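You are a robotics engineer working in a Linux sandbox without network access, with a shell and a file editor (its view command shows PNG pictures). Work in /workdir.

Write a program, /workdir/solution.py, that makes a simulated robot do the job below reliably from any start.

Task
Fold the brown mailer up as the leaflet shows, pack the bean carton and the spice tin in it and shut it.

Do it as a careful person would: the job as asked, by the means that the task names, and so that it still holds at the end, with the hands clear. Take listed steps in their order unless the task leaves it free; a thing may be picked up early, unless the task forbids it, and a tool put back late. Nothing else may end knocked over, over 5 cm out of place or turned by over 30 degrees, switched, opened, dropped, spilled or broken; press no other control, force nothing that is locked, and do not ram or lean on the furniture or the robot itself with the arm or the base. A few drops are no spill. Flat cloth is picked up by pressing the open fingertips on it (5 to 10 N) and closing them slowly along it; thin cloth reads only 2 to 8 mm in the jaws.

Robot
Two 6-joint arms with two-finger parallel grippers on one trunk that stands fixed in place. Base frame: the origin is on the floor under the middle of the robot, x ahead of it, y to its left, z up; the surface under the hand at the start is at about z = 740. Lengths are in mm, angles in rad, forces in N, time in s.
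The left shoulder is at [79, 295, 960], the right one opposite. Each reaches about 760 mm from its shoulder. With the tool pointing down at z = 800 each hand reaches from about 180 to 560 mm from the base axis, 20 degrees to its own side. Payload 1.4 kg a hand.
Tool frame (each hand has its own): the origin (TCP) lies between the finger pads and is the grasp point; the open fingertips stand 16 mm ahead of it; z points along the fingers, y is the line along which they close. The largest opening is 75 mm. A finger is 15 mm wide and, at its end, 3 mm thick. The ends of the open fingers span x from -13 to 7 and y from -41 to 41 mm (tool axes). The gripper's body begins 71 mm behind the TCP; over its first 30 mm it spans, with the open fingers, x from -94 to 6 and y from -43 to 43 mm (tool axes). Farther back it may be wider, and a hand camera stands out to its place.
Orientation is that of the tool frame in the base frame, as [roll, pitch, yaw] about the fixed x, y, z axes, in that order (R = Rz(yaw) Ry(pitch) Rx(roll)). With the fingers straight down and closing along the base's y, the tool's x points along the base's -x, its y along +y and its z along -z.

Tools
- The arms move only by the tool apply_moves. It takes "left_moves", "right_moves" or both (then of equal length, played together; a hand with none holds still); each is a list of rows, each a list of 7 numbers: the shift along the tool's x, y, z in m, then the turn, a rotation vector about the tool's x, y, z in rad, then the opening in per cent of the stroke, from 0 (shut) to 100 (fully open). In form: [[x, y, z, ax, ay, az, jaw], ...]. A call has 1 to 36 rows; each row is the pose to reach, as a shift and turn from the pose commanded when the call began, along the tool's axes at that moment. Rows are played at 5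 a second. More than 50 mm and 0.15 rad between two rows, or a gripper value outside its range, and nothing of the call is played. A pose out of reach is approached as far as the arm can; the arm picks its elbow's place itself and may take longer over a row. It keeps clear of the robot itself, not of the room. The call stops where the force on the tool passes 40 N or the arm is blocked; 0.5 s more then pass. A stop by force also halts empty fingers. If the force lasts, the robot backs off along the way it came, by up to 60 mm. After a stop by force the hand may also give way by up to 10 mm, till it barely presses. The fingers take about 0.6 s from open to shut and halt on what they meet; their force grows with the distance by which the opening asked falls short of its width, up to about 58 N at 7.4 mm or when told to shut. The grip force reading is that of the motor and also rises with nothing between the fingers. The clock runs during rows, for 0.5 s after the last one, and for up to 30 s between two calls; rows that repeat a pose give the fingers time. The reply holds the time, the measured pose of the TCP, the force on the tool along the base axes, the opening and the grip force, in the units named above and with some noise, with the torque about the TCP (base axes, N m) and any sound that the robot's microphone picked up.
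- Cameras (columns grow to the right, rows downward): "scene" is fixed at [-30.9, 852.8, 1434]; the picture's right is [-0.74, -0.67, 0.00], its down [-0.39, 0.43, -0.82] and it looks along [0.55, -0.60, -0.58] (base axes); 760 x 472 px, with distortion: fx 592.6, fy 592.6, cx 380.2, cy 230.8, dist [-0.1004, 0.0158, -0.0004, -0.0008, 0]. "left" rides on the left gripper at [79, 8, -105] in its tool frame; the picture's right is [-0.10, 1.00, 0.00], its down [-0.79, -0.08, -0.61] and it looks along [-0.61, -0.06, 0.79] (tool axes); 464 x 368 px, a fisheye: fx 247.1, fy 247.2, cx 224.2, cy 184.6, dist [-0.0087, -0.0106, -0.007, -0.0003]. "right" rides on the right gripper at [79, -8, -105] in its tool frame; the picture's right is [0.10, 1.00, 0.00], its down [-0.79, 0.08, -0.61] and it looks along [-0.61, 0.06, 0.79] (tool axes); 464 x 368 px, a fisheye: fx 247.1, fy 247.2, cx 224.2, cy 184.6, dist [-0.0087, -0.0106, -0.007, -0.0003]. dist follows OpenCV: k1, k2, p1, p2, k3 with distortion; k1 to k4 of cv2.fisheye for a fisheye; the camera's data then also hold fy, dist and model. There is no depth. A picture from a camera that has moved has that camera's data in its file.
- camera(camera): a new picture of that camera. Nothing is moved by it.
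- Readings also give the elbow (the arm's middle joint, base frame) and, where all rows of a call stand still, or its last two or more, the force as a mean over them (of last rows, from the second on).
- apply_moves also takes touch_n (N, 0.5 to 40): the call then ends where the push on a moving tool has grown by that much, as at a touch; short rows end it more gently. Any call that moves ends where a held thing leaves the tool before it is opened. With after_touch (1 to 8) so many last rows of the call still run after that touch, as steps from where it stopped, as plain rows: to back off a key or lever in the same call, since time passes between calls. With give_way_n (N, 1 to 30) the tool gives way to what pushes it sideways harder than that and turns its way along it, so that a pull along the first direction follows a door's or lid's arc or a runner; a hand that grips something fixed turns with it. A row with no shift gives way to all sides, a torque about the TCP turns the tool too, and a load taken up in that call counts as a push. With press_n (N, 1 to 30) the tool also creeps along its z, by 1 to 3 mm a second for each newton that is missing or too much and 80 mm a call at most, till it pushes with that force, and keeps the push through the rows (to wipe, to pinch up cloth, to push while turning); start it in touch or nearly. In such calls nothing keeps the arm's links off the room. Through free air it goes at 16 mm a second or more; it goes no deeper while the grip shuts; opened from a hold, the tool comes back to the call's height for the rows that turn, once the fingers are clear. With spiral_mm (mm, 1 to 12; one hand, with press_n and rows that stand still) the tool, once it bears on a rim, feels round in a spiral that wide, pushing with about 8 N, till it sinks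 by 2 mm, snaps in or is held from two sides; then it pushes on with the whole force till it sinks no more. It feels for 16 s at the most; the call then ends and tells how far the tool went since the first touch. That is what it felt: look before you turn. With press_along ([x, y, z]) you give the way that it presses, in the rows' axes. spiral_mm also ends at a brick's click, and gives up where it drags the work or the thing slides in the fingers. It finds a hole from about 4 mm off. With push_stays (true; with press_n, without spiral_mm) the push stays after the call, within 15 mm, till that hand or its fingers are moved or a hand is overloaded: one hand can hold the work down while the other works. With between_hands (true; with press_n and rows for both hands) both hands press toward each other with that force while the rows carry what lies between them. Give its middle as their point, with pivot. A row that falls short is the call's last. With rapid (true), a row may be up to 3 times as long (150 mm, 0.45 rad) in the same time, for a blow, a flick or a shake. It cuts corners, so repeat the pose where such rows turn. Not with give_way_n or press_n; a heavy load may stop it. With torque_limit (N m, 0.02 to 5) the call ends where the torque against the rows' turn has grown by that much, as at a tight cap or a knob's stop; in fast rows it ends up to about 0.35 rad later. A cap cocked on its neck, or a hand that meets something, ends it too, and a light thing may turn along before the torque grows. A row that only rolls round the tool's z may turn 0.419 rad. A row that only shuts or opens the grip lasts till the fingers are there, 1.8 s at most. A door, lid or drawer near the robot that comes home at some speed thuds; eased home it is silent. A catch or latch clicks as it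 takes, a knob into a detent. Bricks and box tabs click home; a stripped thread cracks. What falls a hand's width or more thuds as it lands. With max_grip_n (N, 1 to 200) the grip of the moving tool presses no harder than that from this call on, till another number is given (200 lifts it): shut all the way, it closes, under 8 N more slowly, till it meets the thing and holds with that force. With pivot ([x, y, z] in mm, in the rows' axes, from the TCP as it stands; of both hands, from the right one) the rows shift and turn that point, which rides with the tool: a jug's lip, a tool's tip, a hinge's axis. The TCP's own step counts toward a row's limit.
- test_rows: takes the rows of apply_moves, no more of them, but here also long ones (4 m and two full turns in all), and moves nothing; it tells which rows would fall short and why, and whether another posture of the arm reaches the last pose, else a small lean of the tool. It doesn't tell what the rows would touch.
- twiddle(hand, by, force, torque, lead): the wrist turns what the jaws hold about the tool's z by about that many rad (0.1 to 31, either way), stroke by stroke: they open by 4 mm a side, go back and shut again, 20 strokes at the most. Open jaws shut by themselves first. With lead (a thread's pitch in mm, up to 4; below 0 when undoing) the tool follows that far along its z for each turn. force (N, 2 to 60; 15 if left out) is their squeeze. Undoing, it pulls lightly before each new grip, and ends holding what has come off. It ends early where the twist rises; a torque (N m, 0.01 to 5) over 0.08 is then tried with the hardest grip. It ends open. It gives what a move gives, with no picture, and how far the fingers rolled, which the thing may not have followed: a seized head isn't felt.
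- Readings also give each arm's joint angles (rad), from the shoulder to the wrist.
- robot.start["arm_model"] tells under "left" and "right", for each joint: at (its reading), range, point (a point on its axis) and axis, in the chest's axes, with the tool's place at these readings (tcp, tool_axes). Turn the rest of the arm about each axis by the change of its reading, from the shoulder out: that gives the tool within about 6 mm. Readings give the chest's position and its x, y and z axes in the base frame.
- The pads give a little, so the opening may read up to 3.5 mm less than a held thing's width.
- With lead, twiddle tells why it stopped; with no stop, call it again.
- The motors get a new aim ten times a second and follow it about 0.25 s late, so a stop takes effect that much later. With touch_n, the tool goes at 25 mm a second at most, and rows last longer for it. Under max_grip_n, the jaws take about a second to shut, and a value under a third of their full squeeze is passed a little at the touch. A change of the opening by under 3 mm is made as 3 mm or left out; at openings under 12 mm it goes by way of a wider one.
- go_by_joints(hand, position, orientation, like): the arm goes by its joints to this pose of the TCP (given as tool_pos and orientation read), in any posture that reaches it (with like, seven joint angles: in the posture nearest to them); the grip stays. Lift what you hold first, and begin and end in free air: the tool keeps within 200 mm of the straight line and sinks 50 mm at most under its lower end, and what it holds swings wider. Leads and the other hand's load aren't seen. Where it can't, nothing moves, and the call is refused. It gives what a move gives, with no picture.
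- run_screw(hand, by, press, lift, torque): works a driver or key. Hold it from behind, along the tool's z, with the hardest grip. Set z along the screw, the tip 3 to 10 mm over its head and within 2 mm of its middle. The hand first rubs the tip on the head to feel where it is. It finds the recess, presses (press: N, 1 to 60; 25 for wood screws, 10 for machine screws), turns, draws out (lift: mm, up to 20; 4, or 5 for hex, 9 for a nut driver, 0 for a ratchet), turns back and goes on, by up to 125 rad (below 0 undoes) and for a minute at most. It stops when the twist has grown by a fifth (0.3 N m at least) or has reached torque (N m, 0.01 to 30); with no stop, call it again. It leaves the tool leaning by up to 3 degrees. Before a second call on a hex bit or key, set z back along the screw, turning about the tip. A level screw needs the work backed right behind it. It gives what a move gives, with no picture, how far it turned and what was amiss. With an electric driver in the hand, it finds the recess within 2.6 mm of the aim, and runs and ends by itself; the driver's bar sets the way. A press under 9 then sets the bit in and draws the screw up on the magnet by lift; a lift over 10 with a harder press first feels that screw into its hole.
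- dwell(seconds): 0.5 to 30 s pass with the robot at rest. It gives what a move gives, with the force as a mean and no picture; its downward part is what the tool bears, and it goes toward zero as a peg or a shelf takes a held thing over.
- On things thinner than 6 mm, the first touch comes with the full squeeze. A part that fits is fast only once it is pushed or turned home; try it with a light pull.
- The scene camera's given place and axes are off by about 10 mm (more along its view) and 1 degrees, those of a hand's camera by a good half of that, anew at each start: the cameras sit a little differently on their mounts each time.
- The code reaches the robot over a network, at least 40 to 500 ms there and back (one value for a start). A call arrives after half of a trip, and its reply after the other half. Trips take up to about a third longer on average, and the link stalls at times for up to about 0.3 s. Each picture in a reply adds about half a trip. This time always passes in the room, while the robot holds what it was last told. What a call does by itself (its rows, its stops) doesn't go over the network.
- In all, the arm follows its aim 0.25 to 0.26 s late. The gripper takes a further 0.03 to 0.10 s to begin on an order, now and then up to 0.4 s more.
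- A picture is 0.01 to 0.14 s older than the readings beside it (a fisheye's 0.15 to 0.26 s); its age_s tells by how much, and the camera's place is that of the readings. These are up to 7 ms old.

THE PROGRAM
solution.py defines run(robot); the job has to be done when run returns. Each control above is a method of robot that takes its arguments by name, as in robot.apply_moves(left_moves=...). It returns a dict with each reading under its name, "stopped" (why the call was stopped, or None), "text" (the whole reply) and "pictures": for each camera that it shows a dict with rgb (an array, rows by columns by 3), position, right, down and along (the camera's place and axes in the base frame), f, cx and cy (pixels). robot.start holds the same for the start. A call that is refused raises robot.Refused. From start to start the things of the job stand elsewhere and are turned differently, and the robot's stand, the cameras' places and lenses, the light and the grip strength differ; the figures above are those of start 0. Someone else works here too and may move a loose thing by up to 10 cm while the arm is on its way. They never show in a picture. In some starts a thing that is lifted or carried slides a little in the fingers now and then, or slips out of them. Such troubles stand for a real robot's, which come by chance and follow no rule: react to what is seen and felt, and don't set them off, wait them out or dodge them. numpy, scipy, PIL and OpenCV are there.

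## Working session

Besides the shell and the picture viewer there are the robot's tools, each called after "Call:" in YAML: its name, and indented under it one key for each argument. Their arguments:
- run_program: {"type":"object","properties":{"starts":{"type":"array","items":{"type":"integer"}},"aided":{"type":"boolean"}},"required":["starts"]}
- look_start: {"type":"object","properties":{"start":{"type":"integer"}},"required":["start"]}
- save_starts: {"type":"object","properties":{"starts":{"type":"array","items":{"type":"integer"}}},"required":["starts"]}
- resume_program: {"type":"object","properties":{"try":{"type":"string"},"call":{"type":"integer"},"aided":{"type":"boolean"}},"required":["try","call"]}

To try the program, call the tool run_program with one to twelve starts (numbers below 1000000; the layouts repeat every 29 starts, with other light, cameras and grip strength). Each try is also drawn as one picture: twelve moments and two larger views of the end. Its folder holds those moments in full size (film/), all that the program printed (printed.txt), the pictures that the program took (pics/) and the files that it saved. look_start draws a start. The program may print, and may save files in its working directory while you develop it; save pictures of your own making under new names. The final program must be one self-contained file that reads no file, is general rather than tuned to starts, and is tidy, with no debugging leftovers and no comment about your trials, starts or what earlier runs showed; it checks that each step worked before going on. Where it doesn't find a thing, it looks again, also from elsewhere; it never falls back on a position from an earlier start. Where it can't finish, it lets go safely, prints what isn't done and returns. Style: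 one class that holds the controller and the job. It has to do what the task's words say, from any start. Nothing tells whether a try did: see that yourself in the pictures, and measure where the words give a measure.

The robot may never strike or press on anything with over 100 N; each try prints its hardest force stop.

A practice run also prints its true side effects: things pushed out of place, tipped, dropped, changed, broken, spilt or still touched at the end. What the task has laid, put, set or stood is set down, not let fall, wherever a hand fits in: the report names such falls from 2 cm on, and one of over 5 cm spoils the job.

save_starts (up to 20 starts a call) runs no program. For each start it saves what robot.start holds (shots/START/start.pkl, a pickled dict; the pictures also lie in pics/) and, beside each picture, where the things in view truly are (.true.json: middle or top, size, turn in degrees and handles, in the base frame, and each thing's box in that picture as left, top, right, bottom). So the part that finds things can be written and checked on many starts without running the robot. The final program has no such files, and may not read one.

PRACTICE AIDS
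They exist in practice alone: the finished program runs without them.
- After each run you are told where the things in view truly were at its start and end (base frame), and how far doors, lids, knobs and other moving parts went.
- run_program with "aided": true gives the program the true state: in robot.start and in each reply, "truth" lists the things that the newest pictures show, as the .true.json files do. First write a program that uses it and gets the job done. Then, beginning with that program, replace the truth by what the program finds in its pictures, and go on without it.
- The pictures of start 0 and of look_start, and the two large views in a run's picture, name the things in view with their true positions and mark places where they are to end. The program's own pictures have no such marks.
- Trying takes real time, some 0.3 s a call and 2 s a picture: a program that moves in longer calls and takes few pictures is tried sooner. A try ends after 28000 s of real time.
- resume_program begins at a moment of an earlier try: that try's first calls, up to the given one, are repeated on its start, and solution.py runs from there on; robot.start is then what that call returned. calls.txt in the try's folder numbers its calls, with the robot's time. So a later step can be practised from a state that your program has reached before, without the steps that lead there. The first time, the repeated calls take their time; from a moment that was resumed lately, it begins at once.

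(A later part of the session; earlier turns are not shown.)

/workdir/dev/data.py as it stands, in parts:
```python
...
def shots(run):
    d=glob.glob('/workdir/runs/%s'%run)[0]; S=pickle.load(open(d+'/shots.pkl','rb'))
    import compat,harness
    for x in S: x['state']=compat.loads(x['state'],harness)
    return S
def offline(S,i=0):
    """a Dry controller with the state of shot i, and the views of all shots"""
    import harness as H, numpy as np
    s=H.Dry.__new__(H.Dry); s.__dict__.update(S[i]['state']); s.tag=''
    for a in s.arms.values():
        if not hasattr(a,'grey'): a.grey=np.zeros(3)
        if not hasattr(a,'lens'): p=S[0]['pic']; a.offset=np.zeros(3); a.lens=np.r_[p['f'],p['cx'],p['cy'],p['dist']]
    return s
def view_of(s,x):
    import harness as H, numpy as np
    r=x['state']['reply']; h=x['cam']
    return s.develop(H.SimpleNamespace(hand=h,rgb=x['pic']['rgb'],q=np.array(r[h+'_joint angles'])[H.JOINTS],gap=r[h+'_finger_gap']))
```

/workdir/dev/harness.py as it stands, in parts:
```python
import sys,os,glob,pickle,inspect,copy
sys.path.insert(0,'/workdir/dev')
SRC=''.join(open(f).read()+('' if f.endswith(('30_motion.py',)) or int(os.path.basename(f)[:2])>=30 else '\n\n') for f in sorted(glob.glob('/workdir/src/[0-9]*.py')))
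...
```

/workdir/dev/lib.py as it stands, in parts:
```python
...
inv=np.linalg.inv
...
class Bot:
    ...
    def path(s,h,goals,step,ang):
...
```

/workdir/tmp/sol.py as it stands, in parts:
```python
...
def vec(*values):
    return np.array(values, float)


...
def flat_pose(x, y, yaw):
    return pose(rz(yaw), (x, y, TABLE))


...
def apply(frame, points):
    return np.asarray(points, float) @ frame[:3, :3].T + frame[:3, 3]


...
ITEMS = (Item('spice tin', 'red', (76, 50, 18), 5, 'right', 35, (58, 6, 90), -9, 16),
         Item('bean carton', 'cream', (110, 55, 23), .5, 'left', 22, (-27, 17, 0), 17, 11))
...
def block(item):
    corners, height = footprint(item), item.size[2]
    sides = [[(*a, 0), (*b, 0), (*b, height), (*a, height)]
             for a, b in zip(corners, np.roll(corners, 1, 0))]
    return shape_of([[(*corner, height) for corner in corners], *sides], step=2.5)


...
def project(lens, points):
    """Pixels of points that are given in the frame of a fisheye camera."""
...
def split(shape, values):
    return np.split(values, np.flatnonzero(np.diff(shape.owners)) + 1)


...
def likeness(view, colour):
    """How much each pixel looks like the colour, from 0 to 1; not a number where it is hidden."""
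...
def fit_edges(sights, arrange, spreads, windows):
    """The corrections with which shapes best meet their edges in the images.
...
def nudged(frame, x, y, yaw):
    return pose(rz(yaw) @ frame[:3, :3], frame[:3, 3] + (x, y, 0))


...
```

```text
[888] end | 436 0 741 -84 fearL=90 front=89 outerL=90 topL=90 fearR=90 innerL=89 innerR=88 bearL=90 outerR=90 back=91 topR=91 bearR=90 wingR=89 lid=91 tuck=89 wingL=90
0:57 0:138 1:175 2:215 3:263 4:305 5:343 6:368 7:403 8:437 9:491 10:549 11:587 13:645 14:686 15:729 16:755 17:824 18:849

start 78: the program ran to its end; ended at 1810 s after 909 calls; force stops 1, the hardest at 40 N; side effects: none; picture: runs/137_start78/film.png
truly, at the start (base frame, mm): brown mailer middle [465.0, -16.0, 741.0], turned -25.0 degrees; bean carton middle [475.0, 370.0, 751.0], turned -39.0 degrees; brown mailer inside top [467.0, -13.0, 743.0], turned -25.0 degrees; spice tin middle [486.0, -364.0, 749.0], turned -173.0 degrees; brown mailer left back ear middle [391.0, 124.0, 741.0], turned to 0.0 degrees (shut 90.0, open 0.0); brown mailer left lid wing middle [441.0, 206.0, 741.0], turned to 0.0 degrees (shut 90.0, open 0.0); brown mailer left wall top middle [308.0, 59.0, 741.0], turned to -0.0 degrees (shut 90.0, open 0.0); brown mailer left inner wall middle [274.0, 75.0, 741.0], turned to -0.0 degrees (shut 90.0, open 0.0); brown mailer left outer wall middle [341.0, 43.0, 741.0], turned to -0.0 degrees (shut 90.0, open 0.0); brown mailer left front ear middle [310.0, -46.0, 741.0], turned to -0.0 degrees (shut 90.0, open 0.0); brown mailer back wall middle [507.0, 70.0, 741.0], turned to -0.0 degrees (shut 90.0, open 0.0); brown mailer lid middle [547.0, 155.0, 741.0], turned to -0.0 degrees (shut 90.0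, open 0.0); brown mailer front wall middle [424.0, -102.0, 741.0], turned to 0.0 degrees (shut 90.0, open 0.0); brown mailer tuck flap middle [586.0, 236.0, 741.0], turned to -0.0 degrees (shut 90.0, open 0.0); brown mailer right front ear middle [540.0, -156.0, 741.0], turned to -0.0 degrees (shut 90.0, open 0.0); brown mailer right lid wing middle [653.0, 105.0, 741.0], turned to 0.0 degrees (shut 90.0, open 0.0)
truly, at the end (base frame, mm): brown mailer right wall top middle [429.0, -102.0, 810.0], turned to 89.6 degrees (shut 90.0, open 0.0); brown mailer right lid wing middle [430.0, -94.0, 782.0], turned to 89.1 degrees (shut 90.0, open 0.0); brown mailer right outer wall middle [429.0, -105.0, 776.0], turned to 89.6 degrees (shut 90.0, open 0.0); brown mailer right inner wall middle [429.0, -98.0, 776.0], turned to 89.8 degrees (shut 90.0, open 0.0); brown mailer lid middle [426.0, -1.0, 807.0], turned to 91.1 degrees (shut 90.0, open 0.0); brown mailer left wall top middle [422.0, 99.0, 810.0], turned to 88.8 degrees (shut 90.0, open 0.0); brown mailer front wall middle [364.0, -4.0, 775.0], turned to 89.2 degrees (shut 90.0, open 0.0); brown mailer tuck flap middle [367.0, -4.0, 774.0], turned to 88.6 degrees (shut 90.0, open 0.0); brown mailer left outer wall middle [422.0, 102.0, 776.0], turned to 89.6 degrees (shut 90.0, open 0.0); brown mailer left inner wall middle [422.0, 95.0, 776.0], turned to 90.6 degrees (shut 90.0, open 0.0); brown mailer left lid wing middle [423.0, 91.0, 782.0], turned to 89.4 degrees (shut 90.0, open 0.0)
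truly, parts that move: brown mailer left back ear turns from 90 (shut) to 0 (open) degrees: 0 at the start, -25.6 to 162.3 on the way, 89.6 at the end; brown mailer left lid wing turns from 90 (shut) to 0 (open) degrees: 0 at the start, 0 to 172 on the way, 89.4 at the end; brown mailer left wall top turns from 90 (shut) to 0 (open) degrees: -0 at the start, -0.1 to 98.5 on the way, 88.8 at the end; brown mailer left inner wall turns from 90 (shut) to 0 (open) degrees: -0 at the start, -0.9 to 110.3 on the way, 90.6 at the end; brown mailer left outer wall turns from 90 (shut) to 0 (open) degrees: -0 at the start, -0 to 90.5 on the way, 89.6 at the end; brown mailer left front ear turns from 90 (shut) to 0 (open) degrees: -0 at the start, -50.3 to 150.4 on the way, 89.5 at the end; brown mailer back wall turns from 90 (shut) to 0 (open) degrees: -0 at the start, -0 to 147.4 on the way, 91.1 at the end; brown mailer lid turns from 90 (shut) to 0 (open) degrees: -0 at the start, -31.8 to 91.1 on the way, 91.1 at the end
Trouble: stopped in row 2 (left hand): the force on the tool passed its limit at 40 N (the readings are from after the stop); the commanded pose is now the measured one
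[909] end | 426 -1 741 -88 bearL=90 wingL=89 topL=89 innerL=91 outerL=90 fearL=90 back=91 lid=91 front=89 tuck=89 fearR=90 wingR=89 outerR=90 bearR=90 topR=90 innerR=90
0:57 1:138 2:176 3:224 4:266 5:303 6:328 7:362 8:396 9:448 10:524 11:562 11:610 13:663 14:707 15:751 16:777 17:845 18:870
```

```bash
cd /workdir; cat src/20_sight.py
```

```text
def solid(points):
    return np.c_[points, np.zeros(len(points))][:, :3]


def hull(points):
    return cv2.convexHull(np.float32(points[:, :2]))[:, 0]


def sampled(corners, step=4.0):
    """Points along a closed outline."""
    corners = solid(corners)
    sides = []
    for a, b in zip(corners, np.roll(corners, -1, 0)):
        count = int(np.ceil(norm(b - a) / step))
        sides.append(a + np.outer(np.arange(count) + .5, b - a) / count)
    return np.concatenate(sides)


def shape_of(outlines, thickness=0, step=4.0):
    """Faces for the edge search: points along their outlines, and the face that owns each."""
    rims = [sampled(outline, step) for outline in outlines]
    owners = np.repeat(np.arange(len(rims)), [len(rim) for rim in rims])
    return Shape(np.concatenate(rims), owners, thickness)


def filled(outlines, step):
    """Points along the outlines and all over their faces, and the face that owns each."""
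    faces = []
    for outline in outlines:
        grid = product(*map(np.arange, outline.min(0) + step / 2, outline.max(0), (step, step)))
        inner = [point for point in grid if cv2.pointPolygonTest(np.float32(outline), point, False) > 0]
        faces.append(np.r_[sampled(outline, step), solid(np.reshape(inner, (-1, 2)))])
    return Shape(np.concatenate(faces), np.repeat(np.arange(len(faces)), list(map(len, faces))), 0)


def footprint(item):
    """The item's outline from above, with its corners cut off."""
    x, y, cut = item.size[0] / 2, item.size[1] / 2, item.corner
    half = [(x - cut, -y), (x, cut - y), (x, y - cut), (x - cut, y)]
    return np.array(half + mirrored(half))


def block(item):
    corners, height = footprint(item), item.size[2]
    sides = [[(*a, 0), (*b, 0), (*b, height), (*a, height)]
             for a, b in zip(corners, np.roll(corners, 1, 0))]
    return shape_of([[(*corner, height) for corner in corners], *sides], step=2.5)


def finger_outline(side):
    """A finger of the open hand as its camera sees it."""
    inner = [(-42.6, 0, -40), (-22.2, 0, -10), (-15.4, 0, 0), (-11, 0, 5), (-3.5, 0, 12),
             (5, 0, 16.3)]
    outer = [(5, 2, 16.3), (6.5, 2.95, 14.5), (6.5, 4.8, 5), (6.5, 7.3, -10), (6.5, 10.9, -20),
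             (6.5, 23.4, -50), (6.5, 24.85, -56)]
    return (np.array(inner + outer) + [0, STROKE / 2, 0]) * [1, side, 1]


Shape = namedtuple('Shape', 'points owners thickness')
Match = namedtuple('Match', 'shape normals targets tried')
BLANK = [outline for *_, outline in PANELS.values()]
MAILER = shape_of(BLANK, 3)
FACES = filled(BLANK, 13)
FINGERS = shape_of([finger_outline(1), finger_outline(-1)], step=2)
WOBBLE = vec(.6, .6, .6, .002, .002, .002)      # how far one picture's camera may be off
MOUNT_SPREAD = vec(5, 5, 5, .008, .008, .008)
ARM_SPREAD = np.r_[np.radians([.6, .7, .7, 3.5, 1.5, 2.5]), 2.5, 2.5, 2.5, MOUNT_SPREAD, 2.5, 1.5, 1.5, .004]
HOME = np.radians([-6, 6, 99, 76, 90, -6])      # a posture in which the readings are nearly true
SURVEY = ((310, 330, 960, 0, 0), (400, 330, 1010, 0, 20), (420, 110, 1000, -10, 20),
          (330, 100, 930, -20, -5), (400, 60, 844, -90, 0), (300, 20, 834, 0, 10),
          (420, 100, 854, 20, -15), (350, 30, 864, -70, -5), (300, 250, 900, 60, 0))


def project(lens, points):
    """Pixels of points that are given in the frame of a fisheye camera."""
    radius = np.hypot(points[..., 0], points[..., 1]) + 1e-9
    angle = np.arctan2(radius, points[..., 2])
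    focus, column, row, *bends = lens
    bend = np.polyval([*bends[::-1], 1], np.minimum(angle, 1.2) ** 2)
    return points[..., :2] * (focus * angle * bend / radius)[..., None] + [column, row]


def lookup(image, pixels, outside=np.nan):
    return map_coordinates(image, [pixels[..., 1], pixels[..., 0]], order=1, cval=outside)


def ramp(values, low, high):
    return np.clip((values - low) / (high - low), 0, 1)


def placed(shape, frames):
    frames = np.asarray(frames)[np.minimum(shape.owners, len(frames) - 1)]
    return np.einsum('nij,nj->ni', frames[:, :3, :3], shape.points) + frames[:, :3, 3]


def painted(size, outlines):
    mask = np.zeros(size, np.uint8)
    for outline in outlines:
        cv2.fillPoly(mask, [np.int32(outline * 16)], 1, shift=4)
    return mask


def split(shape, values):
    return np.split(values, np.flatnonzero(np.diff(shape.owners)) + 1)


def hand_mask(size, lens, mount, gap):
    """The pixels that the camera's own hand hides."""
    finger = np.array([(7, 0, 17), (7, 4, 17), (-4, 0, 13), (-16, 0, 0), (-46, 0, -40),
                       (-94, 0, -57), (7, 26, -56), (7, 0, -56)]) + [0, gap / 2, 0]
    body = np.array([(x, y, z) for x in (7, -94) for y in (-55, 55) for z in (-56, -200)])
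    hulls = []
    for corners in (finger, finger * [1, -1, 1], body):
        shares = np.linspace(0, .5, 4)[:, None, None, None]
        points = (shares * corners + (1 - shares) * corners[:, None]).reshape(-1, 3)
        hulls.append(hull(project(lens, apply(inv(mount), points))))
    return cv2.dilate(painted(size, hulls), np.ones((7, 7))) > 0


def tones(rgb):
    """How warm, how red and how light each pixel is."""
    red, green, blue = cv2.split(np.log(cv2.GaussianBlur(np.float32(rgb), (0, 0), .7) + 4))
    return np.array([red - blue, red - green, (red + green + blue) / 3])


def likeness(view, colour):
    """How much each pixel looks like the colour, from 0 to 1; not a number where it is hidden."""
    warm, red, light = view.tones
    share = {'brown': ramp(warm, .03, .39) * ramp(red, .5, .35), 'red': ramp(red, .15, .6),
             'cream': ramp(warm, .03, .22) * ramp(red, .15, .1) + ramp(warm, -.05, -.3)}[colour]
    dark = (light < np.percentile(light, 80) - .8) & (share < .5)
    return np.where(view.hidden | dark | (light < 2.8), np.nan, share)


def match_edges(image, shape, lens, frames, window):
    """Find the shape's silhouette in the image, within the window of where the frames put it."""
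    points = placed(shape, frames)
    pixels = project(lens, points)
    outlines = split(shape, pixels)
    normals = []
    for outline in outlines:
        run = (np.roll(outline, -1, 0) - np.roll(outline, 1, 0))[:, ::-1] * [1, -1]
        normals.append(run / (norm(run, axis=1)[:, None] + 1e-9) * np.sign((run * outline).sum()))
    normals = np.concatenate(normals)
    steps = np.eye(4, 3, -1)[3] * shape.thickness / 2
    shift = ((project(lens, placed(shape._replace(points=shape.points + steps), frames)) - pixels)
             * normals).sum(1)
    pixels = pixels + np.abs(shift)[:, None] * normals
    mask = np.float32(painted(image.shape, outlines))
    clear = lookup(mask, pixels[:, None] + normals[:, None] * vec(2, 3.5, 5)[:, None], 1).max(1) < .3
    offsets = np.arange(-window - 2.5, window + 2.6, .5)
    profile = lookup(image, pixels[clear, None] + normals[clear, None] * offsets[:, None])
    fall = sliding_window_view(profile, 11, 1) @ vec(1, 1, 1, 1, 1, 0, -1, -1, -1, -1, -1) / 5
    tried = np.isfinite(fall[:, 2 * window]).sum()
    fall, offsets = np.nan_to_num(fall, nan=-1), offsets[5:-5]
    best = np.clip((fall * (1 - .3 * np.abs(offsets) / window)).argmax(1), 1, len(offsets) - 2)
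    before, peak, after = (fall[np.arange(len(best)), best + step] for step in (-1, 0, 1))
    found = (peak > .35) & (np.minimum(before, after) > 0) & (peak > np.maximum(before, after) - .02)
    offset = offsets[best] + np.clip(.25 * (after - before) / np.maximum(2 * peak - before - after, 1e-6), -.5, .5)
    kept = np.flatnonzero(clear)[found]
    edges = Shape(shape.points[kept] + np.sign(shift[kept])[:, None] * steps, shape.owners[kept], 0)
    return Match(edges, normals[kept], (pixels * normals).sum(1)[kept] + offset[found], tried)


def misfit(match, lens, frames):
    return (project(lens, placed(match.shape, frames)) * match.normals).sum(1) - match.targets


def fit_edges(sights, arrange, spreads, windows):
    """The corrections with which shapes best meet their edges in the images.

    A sight is an image and a shape. From corrections of about the size of the spreads, arrange
    gives each sight's lens and its frames in the camera. Also gives the share of edges that agree.
    """
    def setups(scaled):
        return [(lens, twist(wobble * WOBBLE) @ np.asarray(frames)) for (lens, frames), wobble in
                zip(arrange(scaled[:count] * spreads), scaled[count:].reshape(-1, 6))]

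    def misfits(scaled):
        return np.concatenate([misfit(match, *setup) for match, setup in zip(matches, setups(scaled))])

    count = len(spreads)
    scaled = np.zeros(count + 6 * len(sights))
    nudges = block_diag(np.eye(count), np.tile(np.eye(6), len(sights))) / 100
    for window in windows:
        matches = [match_edges(*sight, *setup, window) for sight, setup in zip(sights, setups(scaled))]
        errors = misfits(scaled)
        slopes = np.array([misfits(scaled + nudge) - errors for nudge in nudges]).T * 100
        ends = np.cumsum([len(match.targets) for match in matches])[:-1]
        slopes = np.c_[slopes[:, :count], block_diag(*np.split(slopes[:, count:], ends))]
        step, scatter = np.zeros(len(scaled)), max(.5, window / 5)
        for width in (3, 2, 1, 1):
            left = errors + slopes @ step
            weighted = slopes.T / (4 * scatter ** 2 * (1 + (left / width / scatter) ** 2))
            step = -np.linalg.solve(weighted @ slopes + np.eye(len(step)), weighted @ errors + scaled)
        scaled = scaled + step
    return scaled[:count] * spreads, (np.abs(left) < 1).sum() / max(40, sum(m.tried for m in matches))


PLAN = np.stack(np.meshgrid(np.arange(120, 900, 4.0), np.arange(-680, 640, 4.0), indexing='ij'), -1)


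def from_above(view, image, height=0):
    """The image drawn onto the plan of the table."""
    points = np.dstack([PLAN, np.full(PLAN.shape[:2], TABLE + height)])
    return lookup(image, project(view.lens, apply(inv(view.camera), points)))


def plan_evidence(views, colour, height=0):
    """From 1 where the plan has the colour to -1 where it has not."""
    seen = np.array([from_above(view, likeness(view, colour), height) for view in views])
    return (np.nansum(2 * ramp(seen, .4, .8) - 1, 0) - .05) / (np.isfinite(seen).sum(0) + .1)


def search_plan(evidence, outlines):
    """The three poses at which the outlines best cover the evidence, and how well, up to 1."""
    half = int(np.abs(np.concatenate(outlines)).max() / 3.4) + 5
    scores = []
    for yaw in range(0, 360, 5):
        turned = [(outline @ rz(yaw)[:2, :2].T / 4 + half)[:, ::-1] for outline in outlines]
        inside = painted((2 * half + 1,) * 2, turned)
        ring = grown(inside, 16) - grown(inside, 4)
        kernel = (inside / inside.sum() - ring / ring.sum()) / 2
        scores.append(cv2.filter2D(np.float32(evidence), -1, kernel, borderType=cv2.BORDER_REPLICATE))
    best, yaws = np.max(scores, 0), 5 * np.argmax(scores, 0)
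    peaks = sorted(zip(*np.nonzero(best == cv2.dilate(best, np.ones((25, 25))))), key=best.__getitem__)
    return [(flat_pose(*PLAN[peak], yaws[peak]), best[peak]) for peak in peaks[:-4:-1]]


def cells(points):
    return (np.asarray(points)[..., :2] - PLAN[0, 0])[..., ::-1] / 4


def covered(frames, outlines):
    """The cells of the plan that the outlines cover in any of the frames."""
    return painted(PLAN.shape[:2], [cells(apply(frame, solid(outline)))
                                    for frame in frames for outline in outlines])


def depth_in(mask):
    """How far each cell of the plan lies inside the mask."""
    return 4 * cv2.distanceTransform(np.uint8(mask > 0), cv2.DIST_L2, 5)


def grown(mask, margin):
    return np.uint8(depth_in(mask == 0) <= margin)


def least(field, points):
    """The lowest value that a field over the plan has at the points."""
    return map_coordinates(field, cells(points).T[::-1], order=1, mode='nearest').min()


def bare_table(views, blank):
    """The cells of the plan that show the plain top on which the blank lies, and its near edge."""
    grain = []
    for view in views:
        light = np.float32(view.tones[2])
        fine = np.abs(light - cv2.GaussianBlur(light, (0, 0), 2.5))
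        grain.append(from_above(view, np.where(view.hidden, np.nan, fine)))
    grain = np.ma.median(np.ma.masked_invalid(grain), 0).filled(1)
    ahead = PLAN[..., 0]
    edge = ahead[(np.median(grain, 1) > .024) & (ahead[:, 0] < 360)].max(initial=ahead.min())
    plain = (cv2.medianBlur(np.uint8(grain < .03), 5) | grown(blank, 18)) & (ahead > edge)
    labels = cv2.connectedComponents(grown(depth_in(plain) > 32, 32))[1]
    return labels == np.bincount(labels[blank > 0]).argmax(), edge


def nudged(frame, x, y, yaw):
    return pose(rz(yaw) @ frame[:3, :3], frame[:3, 3] + (x, y, 0))


def finger_sight(views):
    light = np.median([view.tones[2] for view in views], 0)
    return -2 * np.exp(light - np.percentile(light, 80)), FINGERS


def table_tone(views):
    """The warmth and redness of the grey table in these views."""
    warm, red, light = (np.array([from_above(view, np.where(view.hidden, np.nan, view.tones[index]))
                                  for view in views]) for index in range(3))
    table = light > np.nanmedian(light)
    return vec(np.percentile(warm[table], 40), np.percentile(red[table], 40), 0)


def corrected(arm, change):
    """The arm with corrections to its joints' zeros, its place, its camera's mount and its lens."""
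    bias, offset, mount, lens = np.split(change, [6, 9, 15])
    offset = offset + (forward(arm, HOME + arm.bias) - forward(arm, HOME + arm.bias + bias))[:3, 3]
    return SimpleNamespace(**{**vars(arm), 'bias': arm.bias + bias, 'offset': arm.offset + offset,
                              'shift': arm.offset + offset, 'mount': twist(mount) @ arm.mount,
                              'lens': arm.lens + np.r_[lens, 0, 0, 0]})


def camera_at(arm, q):
    return pose(origin=arm.offset) @ forward(arm, q + arm.bias) @ arm.mount
```

```bash
cd /workdir; cat dev/data.py; cat src/25_track.py; ls runs/137_start61 runs/137_start61/pics | head -80
```

```text
import glob,pickle
def shots(run):
    d=glob.glob('/workdir/runs/%s'%run)[0]; S=pickle.load(open(d+'/shots.pkl','rb'))
    import compat,harness
    for x in S: x['state']=compat.loads(x['state'],harness)
    return S
def offline(S,i=0):
    """a Dry controller with the state of shot i, and the views of all shots"""
    import harness as H, numpy as np
    s=H.Dry.__new__(H.Dry); s.__dict__.update(S[i]['state']); s.tag=''
    for a in s.arms.values():
        if not hasattr(a,'grey'): a.grey=np.zeros(3)
        if not hasattr(a,'lens'): p=S[0]['pic']; a.offset=np.zeros(3); a.lens=np.r_[p['f'],p['cx'],p['cy'],p['dist']]
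    return s
def view_of(s,x):
    import harness as H, numpy as np
    r=x['state']['reply']; h=x['cam']
    return s.develop(H.SimpleNamespace(hand=h,rgb=x['pic']['rgb'],q=np.array(r[h+'_joint angles'])[H.JOINTS],gap=r[h+'_finger_gap']))
RIMS = shape_of(BLANK, step=9)
CORNER = vec(260, 150)
LABELS = np.max([painted((480, 520), [outline + CORNER]) * number
                 for number, outline in enumerate(BLANK, 1)], 0)     # the blank's panels, by the mm
LOOPS = np.transpose([np.concatenate([np.roll(part, way) for part in split(RIMS, np.arange(len(RIMS.points)))])
                      for way in (1, -1)])                           # each rim point's neighbours
ROLLS = ((0, 0, 0), (45, 10, 0), (50, 40, 65), (90, 90, 90))       # how a side wall may come to rest


def clues(view):
    """The view's brown pixels, counted for, its other pixels, counted against, and its edges."""
    brown = np.nan_to_num(2 * likeness(view, 'brown') - 1)
    down, right = np.gradient(view.tones[2])
    slopes = cv2.GaussianBlur(np.dstack([right ** 2, 2 * right * down, down ** 2]), (0, 0), 1)
    return SimpleNamespace(lens=view.lens, inward=inv(view.camera), brown=np.float32(brown),
                           shown=np.pad(~view.hidden & (view.tones[2] > 2.8), 1),
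                           slopes=np.pad(slopes, ((1, 1), (1, 1), (0, 0))))


def in_sight(points, frames):
    """Which of the points no panel hides from the camera, all given in the camera's frame."""
    rays = points @ frames[:, :3, :3]
    eyes = inv(frames)[:, None, :3, 3]
    shares = -eyes[..., 2] / (rays[..., 2] + 1e-9)
    hits = np.clip(eyes[..., :2] + shares[..., None] * rays[..., :2] + CORNER + .5, 0, (519, 479)).astype(int)
    struck = LABELS[hits[..., 1], hits[..., 0]] == np.arange(1, len(frames) + 1)[:, None]
    return ~(struck & (shares > 0) & (shares < .992)).any(0)


def support(clue, frames):
    """How well the mailer, with its panels in these frames, explains a view; in pixels."""
    frames = clue.inward @ frames
    points = placed(RIMS, frames)
    pixels = project(clue.lens, points)
    mask = painted(clue.brown.shape, split(RIMS, pixels))
    area = cv2.mean(clue.brown, mask)[0] * cv2.countNonZero(mask)
    column, row = np.clip(pixels + 1.5, 0, vec(*clue.shown.shape[::-1]) - 1).astype(int).T
    u, v = (pixels[LOOPS[:, 0]] - pixels[LOOPS[:, 1]]).T / 2
    length = np.hypot(u, v) + 1e-9
    crosswise, lengthwise = (np.sqrt(np.abs((clue.slopes[row, column] * np.c_[a * a, a * b, b * b]).sum(1)))
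                             for a, b in ((v, -u), (u, v)))
    edges = (ramp((crosswise - lengthwise) / length, 0, .05) - .3) * length
    return area + 4 * edges[clue.shown[row, column] & in_sight(points, frames)].sum()


def climb(score, state, moves, sizes):
    """The state after steps of these sizes along the moves, for as long as the score rises."""
    best = score(state)
    for size, move, way in product(sizes, moves, (1, -1)):
        while (value := score(state + way * size * move)) > best:
            best, state = value, state + way * size * move
    return state


def fit_mailer(views, box, folds, hinges):
    """The mailer's pose and folds that best explain the views, and the share of edges that agree.

    It may lie a hand's width from the box given; of its folds, only the hinges named may differ.
    """
    def unpack(state):
        return nudged(box, *state[:3] * (1, 1, .3)), {**folds, **dict(zip(hinges, state[3:]))}

    def framed(state):
        place, angles = unpack(state)
        return place @ np.array(list(panel_frames(angles).values()))

    def score(state):
        frames = framed(state)
        doubt = 3 * np.minimum(np.abs(state - expected)[3:], 40).sum()
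        return sum(support(clue, frames) for clue in evidence) - doubt

    def bent(angles):
        return np.r_[state[:3], [angles.get(name, old) for name, old in zip(hinges, state[3:])]]

    def arrange(change):
        frames = framed(state + change)
        return [(clue.lens, clue.inward @ frames) for clue in evidence]

    evidence, expected = list(map(clues, views)), vec(0, 0, 0, *map(folds.get, hinges))
    shifts, bends = np.split(np.eye(len(expected)), [3])
    grid = product((-70, 0, 70), (-70, 0, 70), range(-140, 141, 70))
    state = max((expected + shift @ shifts for shift in grid), key=score)
    state = climb(score, state, shifts, (24, 12, 6))
    for side in SIDES:
        state = max([state] + [bent(dict(zip(side_wall(side), angles))) for angles in ROLLS], key=score)
    moves = [*shifts, *bends] + [bends[hinges.index(PANELS[name][0])] - bend
                                 for name, bend in zip(hinges, bends) if PANELS[name][0] in hinges]
    for sizes in ((6, 3), (3, 1.5)):
        for name in hinges:
            state = max([state] + [bent({name: angle}) for angle in range(-30, 125, 5)], key=score)
        state = climb(score, state, moves, sizes)
    change, agreed = fit_edges([(likeness(view, 'brown'), MAILER) for view in views], arrange,
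                               np.full(len(state), 5.0), (8, 5, 3, 3))
    return *unpack(state + change), agreed


def shown_inside(item, view, box):
    """How much of the item's colour the view shows in the open box, as a share of the item's top."""
    opening, top = (project(view.lens, apply(inv(view.camera) @ box, points)) for points in (
        sampled(PANELS['floor'][3] * .9) + 66 * UP, solid(footprint(item)) + item.size[2] * UP))
    coloured = likeness(view, item.colour)[painted(view.hidden.shape, [opening]) > 0] > .6
    return coloured.sum() / cv2.contourArea(np.float32(top))
runs/137_start61:
calls.txt
film
film.png
pics
printed.txt
shots.pkl
sol.py
solution.py
states.pkl
trace.txt

runs/137_start61/pics:
000_left.json
000_left.png
000_right.json
000_right.png
000_scene.json
000_scene.png
005_left.json
005_left.png
009_left.json
009_left.png
013_left.json
013_left.png
016_left.json
016_left.png
020_left.json
020_left.png
024_left.json
024_left.png
028_left.json
028_left.png
032_left.json
032_left.png
036_left.json
036_left.png
041_right.json
041_right.png
045_right.json
045_right.png
049_right.json
049_right.png
052_right.json
052_right.png
056_right.json
056_right.png
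060_right.json
060_right.png
064_right.json
064_right.png
068_right.json
068_right.png
072_right.json
072_right.png
079_right.json
079_right.png
105_left.json
105_left.png
110_left.json
110_left.png
114_left.json
114_left.png
117_left.json
117_left.png
121_left.json
121_left.png
127_left.json
127_left.png
132_left.json
132_left.png
135_left.json
135_left.png
139_left.json
139_left.png
142_left.json
142_left.png
147_left.json
147_left.png
150_left.json
```

```bash
cd /workdir; cat dev/mont.py; python3 dev/mont.py 137_start61 'pics/0[0-3]*_left.png' 1 4
```

```text
import sys,cv2,glob,numpy as np
# mont.py run pattern scale cols [from] [to]
run,pat,sc,cols=sys.argv[1],sys.argv[2],float(sys.argv[3]),int(sys.argv[4])
d=glob.glob('/workdir/runs/%s*'%run)[0]
fs=sorted(f for p in pat.split(',') for f in glob.glob(d+'/'+p))
a=int(sys.argv[5]) if len(sys.argv)>5 else 0; z=int(sys.argv[6]) if len(sys.argv)>6 else None
fs=fs[a:z]; ims=[]
for f in fs:
    i=cv2.imread(f); i=cv2.resize(i,None,fx=sc,fy=sc,interpolation=cv2.INTER_CUBIC if sc>1 else cv2.INTER_AREA)
    if ('left' in f or 'right' in f) and '/pics/' in f: i=i[::-1,::-1].copy()
    cv2.putText(i,f.split('/')[-1][:-4],(5,18),0,.6,(0,0,255),2); ims.append(i)
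H=max(i.shape[0] for i in ims);W=max(i.shape[1] for i in ims)
ims=[cv2.copyMakeBorder(i,0,H-i.shape[0],0,W-i.shape[1],0) for i in ims]
while len(ims)%cols: ims.append(ims[0]*0)
cv2.imwrite('/workdir/tmp/m.png',np.vstack([np.hstack(ims[i:i+cols]) for i in range(0,len(ims),cols)]))
```

View /workdir/tmp/m.png

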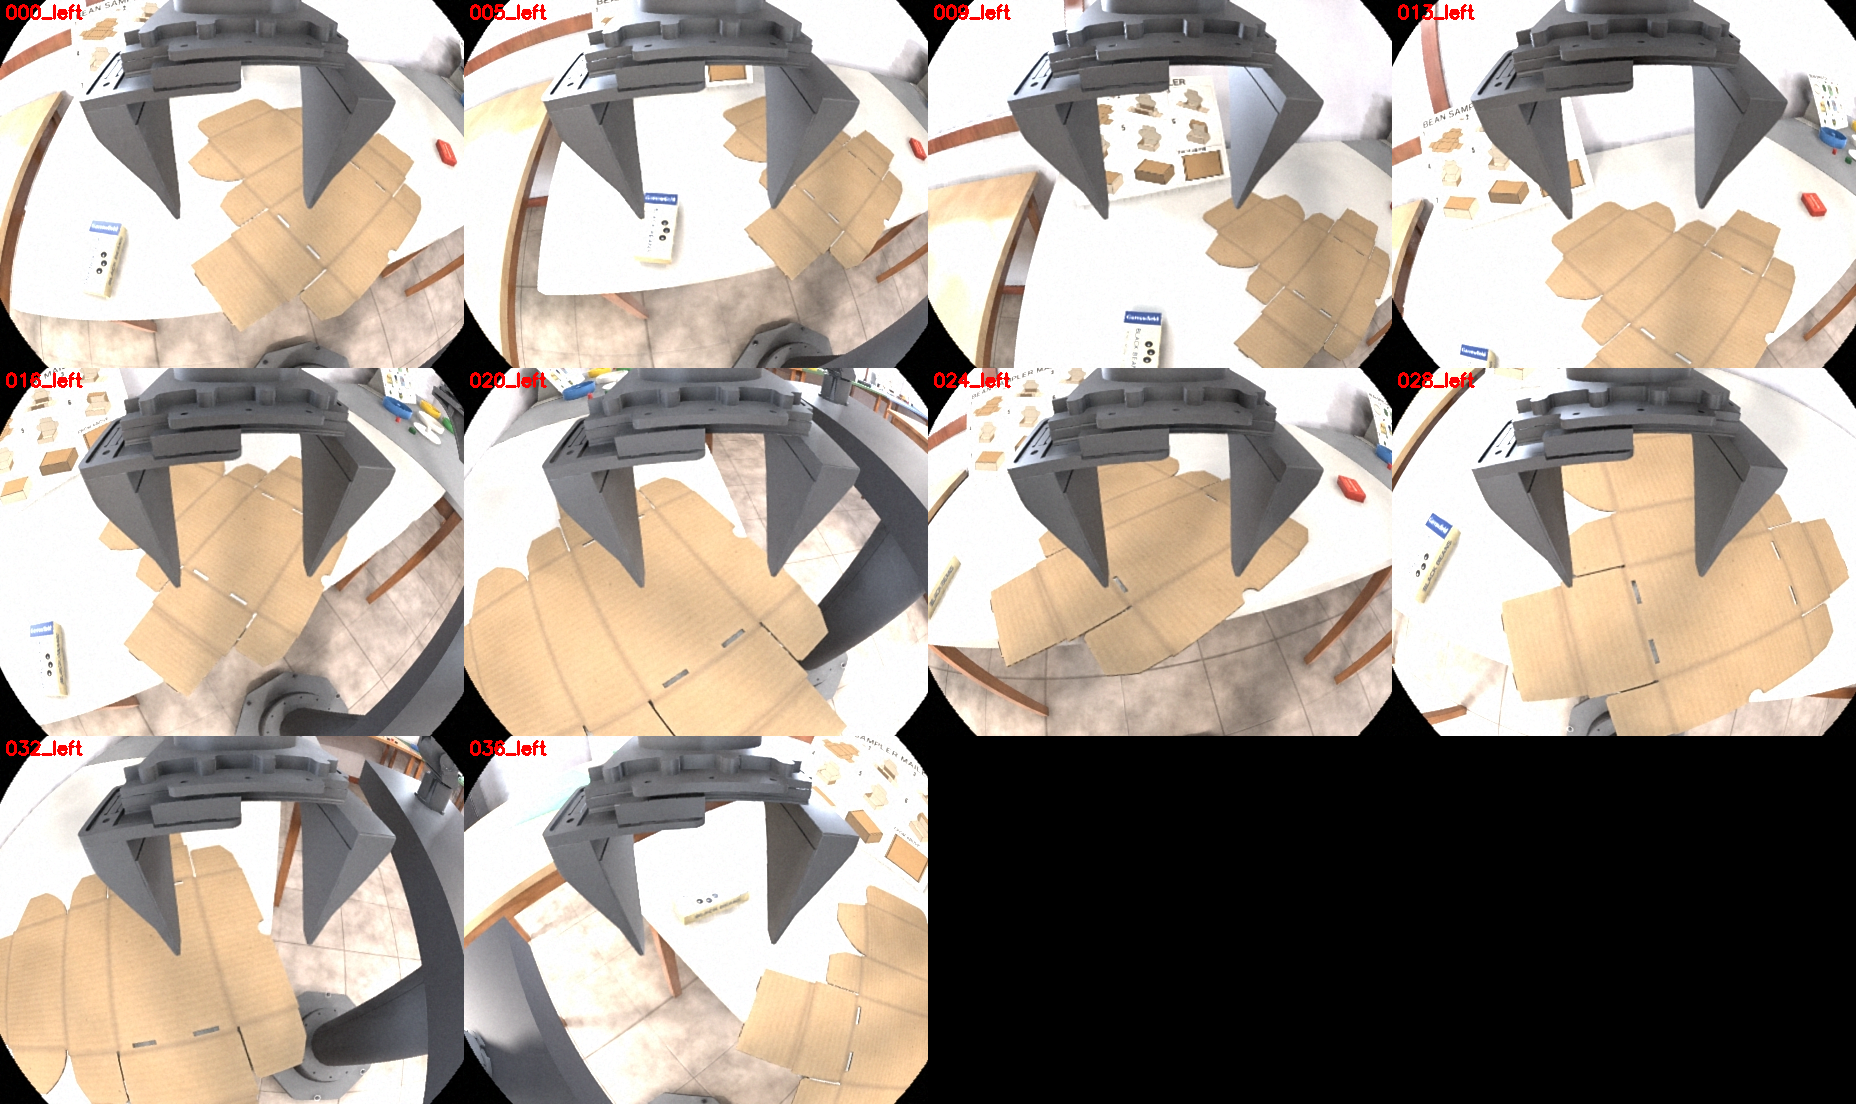

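```bash
cd /workdir; ls runs | tail -50 | tr '\n' ' '; ls dev tmp | tr '\n' ' '; cat > tmp/tops.py <<'E'
import sys,os,glob; sys.path.insert(0,'/workdir/dev'); os.chdir('/workdir/tmp')
from harness import *
import harness as H
from data import *
ims=[]
for d in sorted(glob.glob('/workdir/runs/13[237]_start*')):
    try: S=shots(os.path.basename(d))
    except Exception as e: print(d,e); continue
    k=min(20,len(S)-1); s=offline(S,k)
    x=S[0]; v=view_of(s,x)
    T={}
    for y in S[:3]: T.update(y['truth'])
    if 'bean carton' not in T or not hasattr(s,'toff'): print(d,'no'); continue
    t=T['bean carton']; P=s.toff@flat_pose(*t['centre'][:2],t['yaw'])
    g=np.stack(np.meshgrid(np.arange(-75,75,.7),np.arange(45,-45,-.7)),-1); pts=np.dstack([g,np.full(g.shape[:2],23.)])
    px=project(v.lens,apply(inv(v.camera)@P,pts))
    im=cv2.remap(np.ascontiguousarray(v.rgb),np.float32(px[...,0]),np.float32(px[...,1]),cv2.INTER_CUBIC)[...,::-1].copy()
    cv2.putText(im,d.split('start')[1],(3,12),0,.4,(0,0,255),1); ims.append(im)
while len(ims)%7: ims.append(ims[0]*0)
cv2.imwrite('/workdir/tmp/m.png',np.vstack([np.hstack(ims[i:i+7]) for i in range(0,len(ims),7)]))
E
python3 tmp/tops.py
```

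```text
120_start13 121_start13 122_start13 123_start13 124_start13 125_start13 126_start12 126_start4 126_start5 126_start7 127_start7 128_start12 128_start4 128_start7 129_start4 130_start12 131_start12 132_start1 132_start17 132_start21 132_start4 132_start5 132_start8 133_start30 133_start33 133_start34 133_start36 133_start37 133_start41 133_start42 133_start43 133_start50 133_start51 133_start54 133_start56 134_start41 135_start41 136_start30 137_start58 137_start60 137_start61 137_start64 137_start67 137_start68 137_start69 137_start73 137_start74 137_start76 137_start77 137_start78 dev: __pycache__ bot2.py bot3.py box.py cal.py coll.py compat.py data.py ed.py env.py harness.py insp.py lib.py mont.py ops.py rel.py smoke.py spheres.npy trk.py vis.py  tmp: I_128_start12.pkl I_128_start4.pkl I_128_start7.pkl I_132_start1.pkl I_132_start17.pkl I_132_start21.pkl I_132_start4.pkl I_132_start5.pkl I_132_start8.pkl S.npy a.png a.py b.png bias0.npy bias20.npy body.pkl c.png c1.py c2.py c3.py c4.py cal.pkl cal1.pkl cal1.py cal15.pkl cal16.pkl cal17.pkl cal2.py cal21.pkl cal24.pkl cal26.pkl cal27.pkl cal3.py cal34.pkl cal4.pkl cal4.py cal42.pkl cal7.pkl collB.pkl d.py e.py e1.py ev.pkl ev.py fing.py fresh.py g.py job.py job_back.py job_front.py k.py k10.py k2.py k3.py k4.py k5.py k6.py k7.py k8.py k9.py lay.py low.py m.png map1.pkl map15.pkl map16.pkl map17.pkl map21.pkl map24.pkl map26.pkl map27.pkl map34.pkl map4.pkl map42.pkl map7.pkl o.py o1.txt o2.txt obs1.pkl obs15.pkl obs16.pkl obs17.pkl obs21.pkl obs24.pkl obs26.pkl obs27.pkl obs34.pkl obs4.pkl obs42.pkl obs7.pkl obst.py ortho.py ov.py reach.py roll1.py show.py sol.py sp.py st.py t.py top.py v.py v1.py v10.py v11.py v12.py v13.py v14.py v15.py v16.py v2.py v3.py v4.py v5.py v6.py v7.py v8.py v9.py 
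```

View /workdir/tmp/m.png

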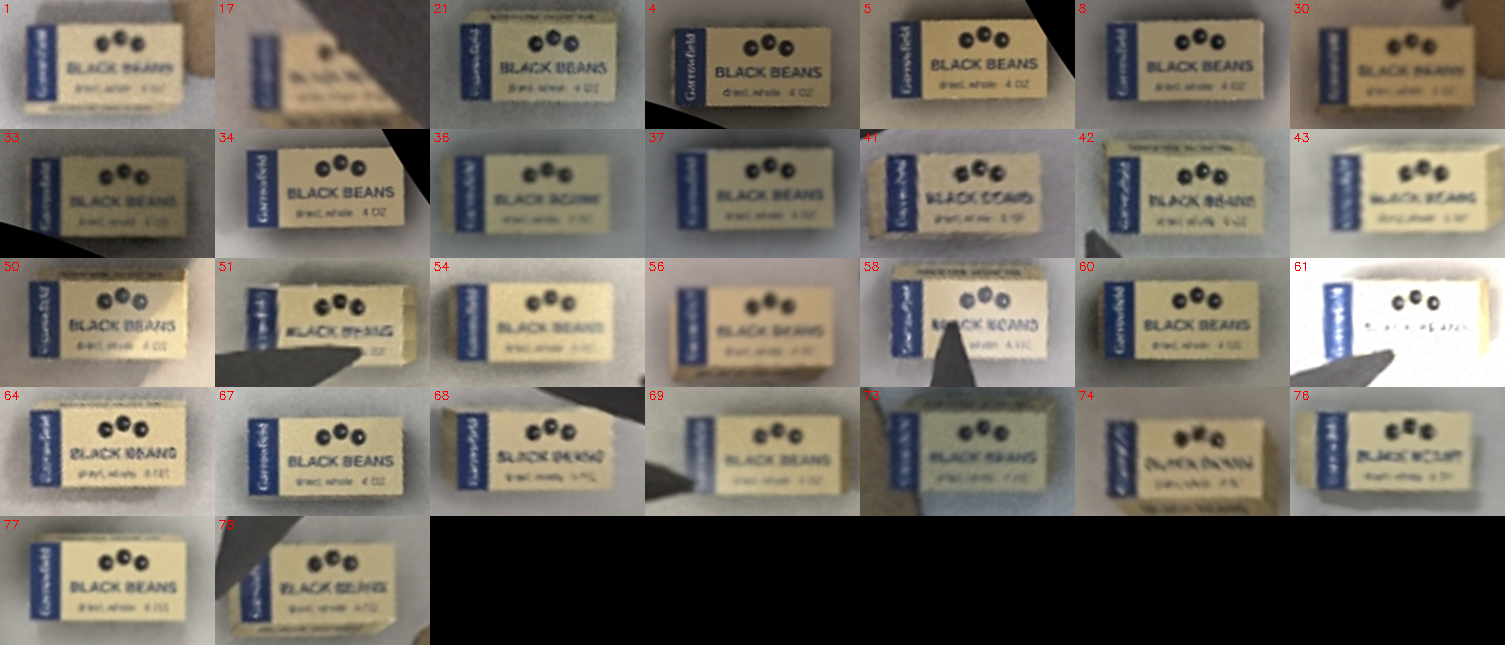

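```bash
cd /workdir; cat > tmp/tops2.py <<'E'
import sys,os,glob; sys.path.insert(0,'/workdir/dev'); os.chdir('/workdir/tmp')
from harness import *
from data import *
item=ITEMS[1]; acc=[]
for d in sorted(glob.glob('/workdir/runs/13[237]_start*')):
    if d.split('start')[1] not in ('4','5','8','34','37','60','67','77','21','33'): continue
    S=shots(os.path.basename(d)); s=offline(S,20); v=view_of(s,S[0]); t=S[0]['truth']['bean carton']; P=s.toff@flat_pose(*t['centre'][:2],t['yaw'])
    ch,ag=fit_edges([(likeness(v,'cream'),block(item))],lambda c:[(v.lens,[inv(v.camera)@nudged(P,*c)])],vec(10,10,10),(8,4,3))
    P=nudged(P,*ch); print(d[-3:],ch,round(ag,2))
    g=np.stack(np.meshgrid(np.arange(-65,65,.1),np.arange(35,-35,-.1)),-1); pts=np.dstack([g,np.full(g.shape[:2],23.)])
    px=project(v.lens,apply(inv(v.camera)@P,pts))
    acc.append(cv2.remap(np.ascontiguousarray(v.rgb),np.float32(px[...,0]),np.float32(px[...,1]),cv2.INTER_CUBIC)[...,::-1])
im=np.uint8(np.mean(acc,0)*1.3).copy()
for x in range(-60,61,10): cv2.line(im,(650+10*x,0),(650+10*x,700),(0,0,255),1); cv2.putText(im,str(x),(652+10*x,15),0,.5,(0,0,255),1)
for y in range(-30,31,10): cv2.line(im,(0,350-10*y),(1300,350-10*y),(0,0,255),1); cv2.putText(im,str(y),(2,348-10*y),0,.5,(0,0,255),1)
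cv2.imwrite('/workdir/tmp/m.png',im)
E
python3 tmp/tops2.py
```

```text
t21 [-3. -1. -0.] 0.86
rt4 [-0. -1.  0.] 0.64
rt5 [-3. -2.  0.] 0.56
rt8 [-2.  1.  0.] 0.68
t33 [-0. -1.  0.] 0.52
t34 [-4. -2.  1.] 0.54
t37 [-2.  1.  0.] 0.7
t60 [0. 2. 0.] 0.52
t67 [-4. -0.  1.] 0.66
t77 [ 1. -0. -1.] 0.71
```

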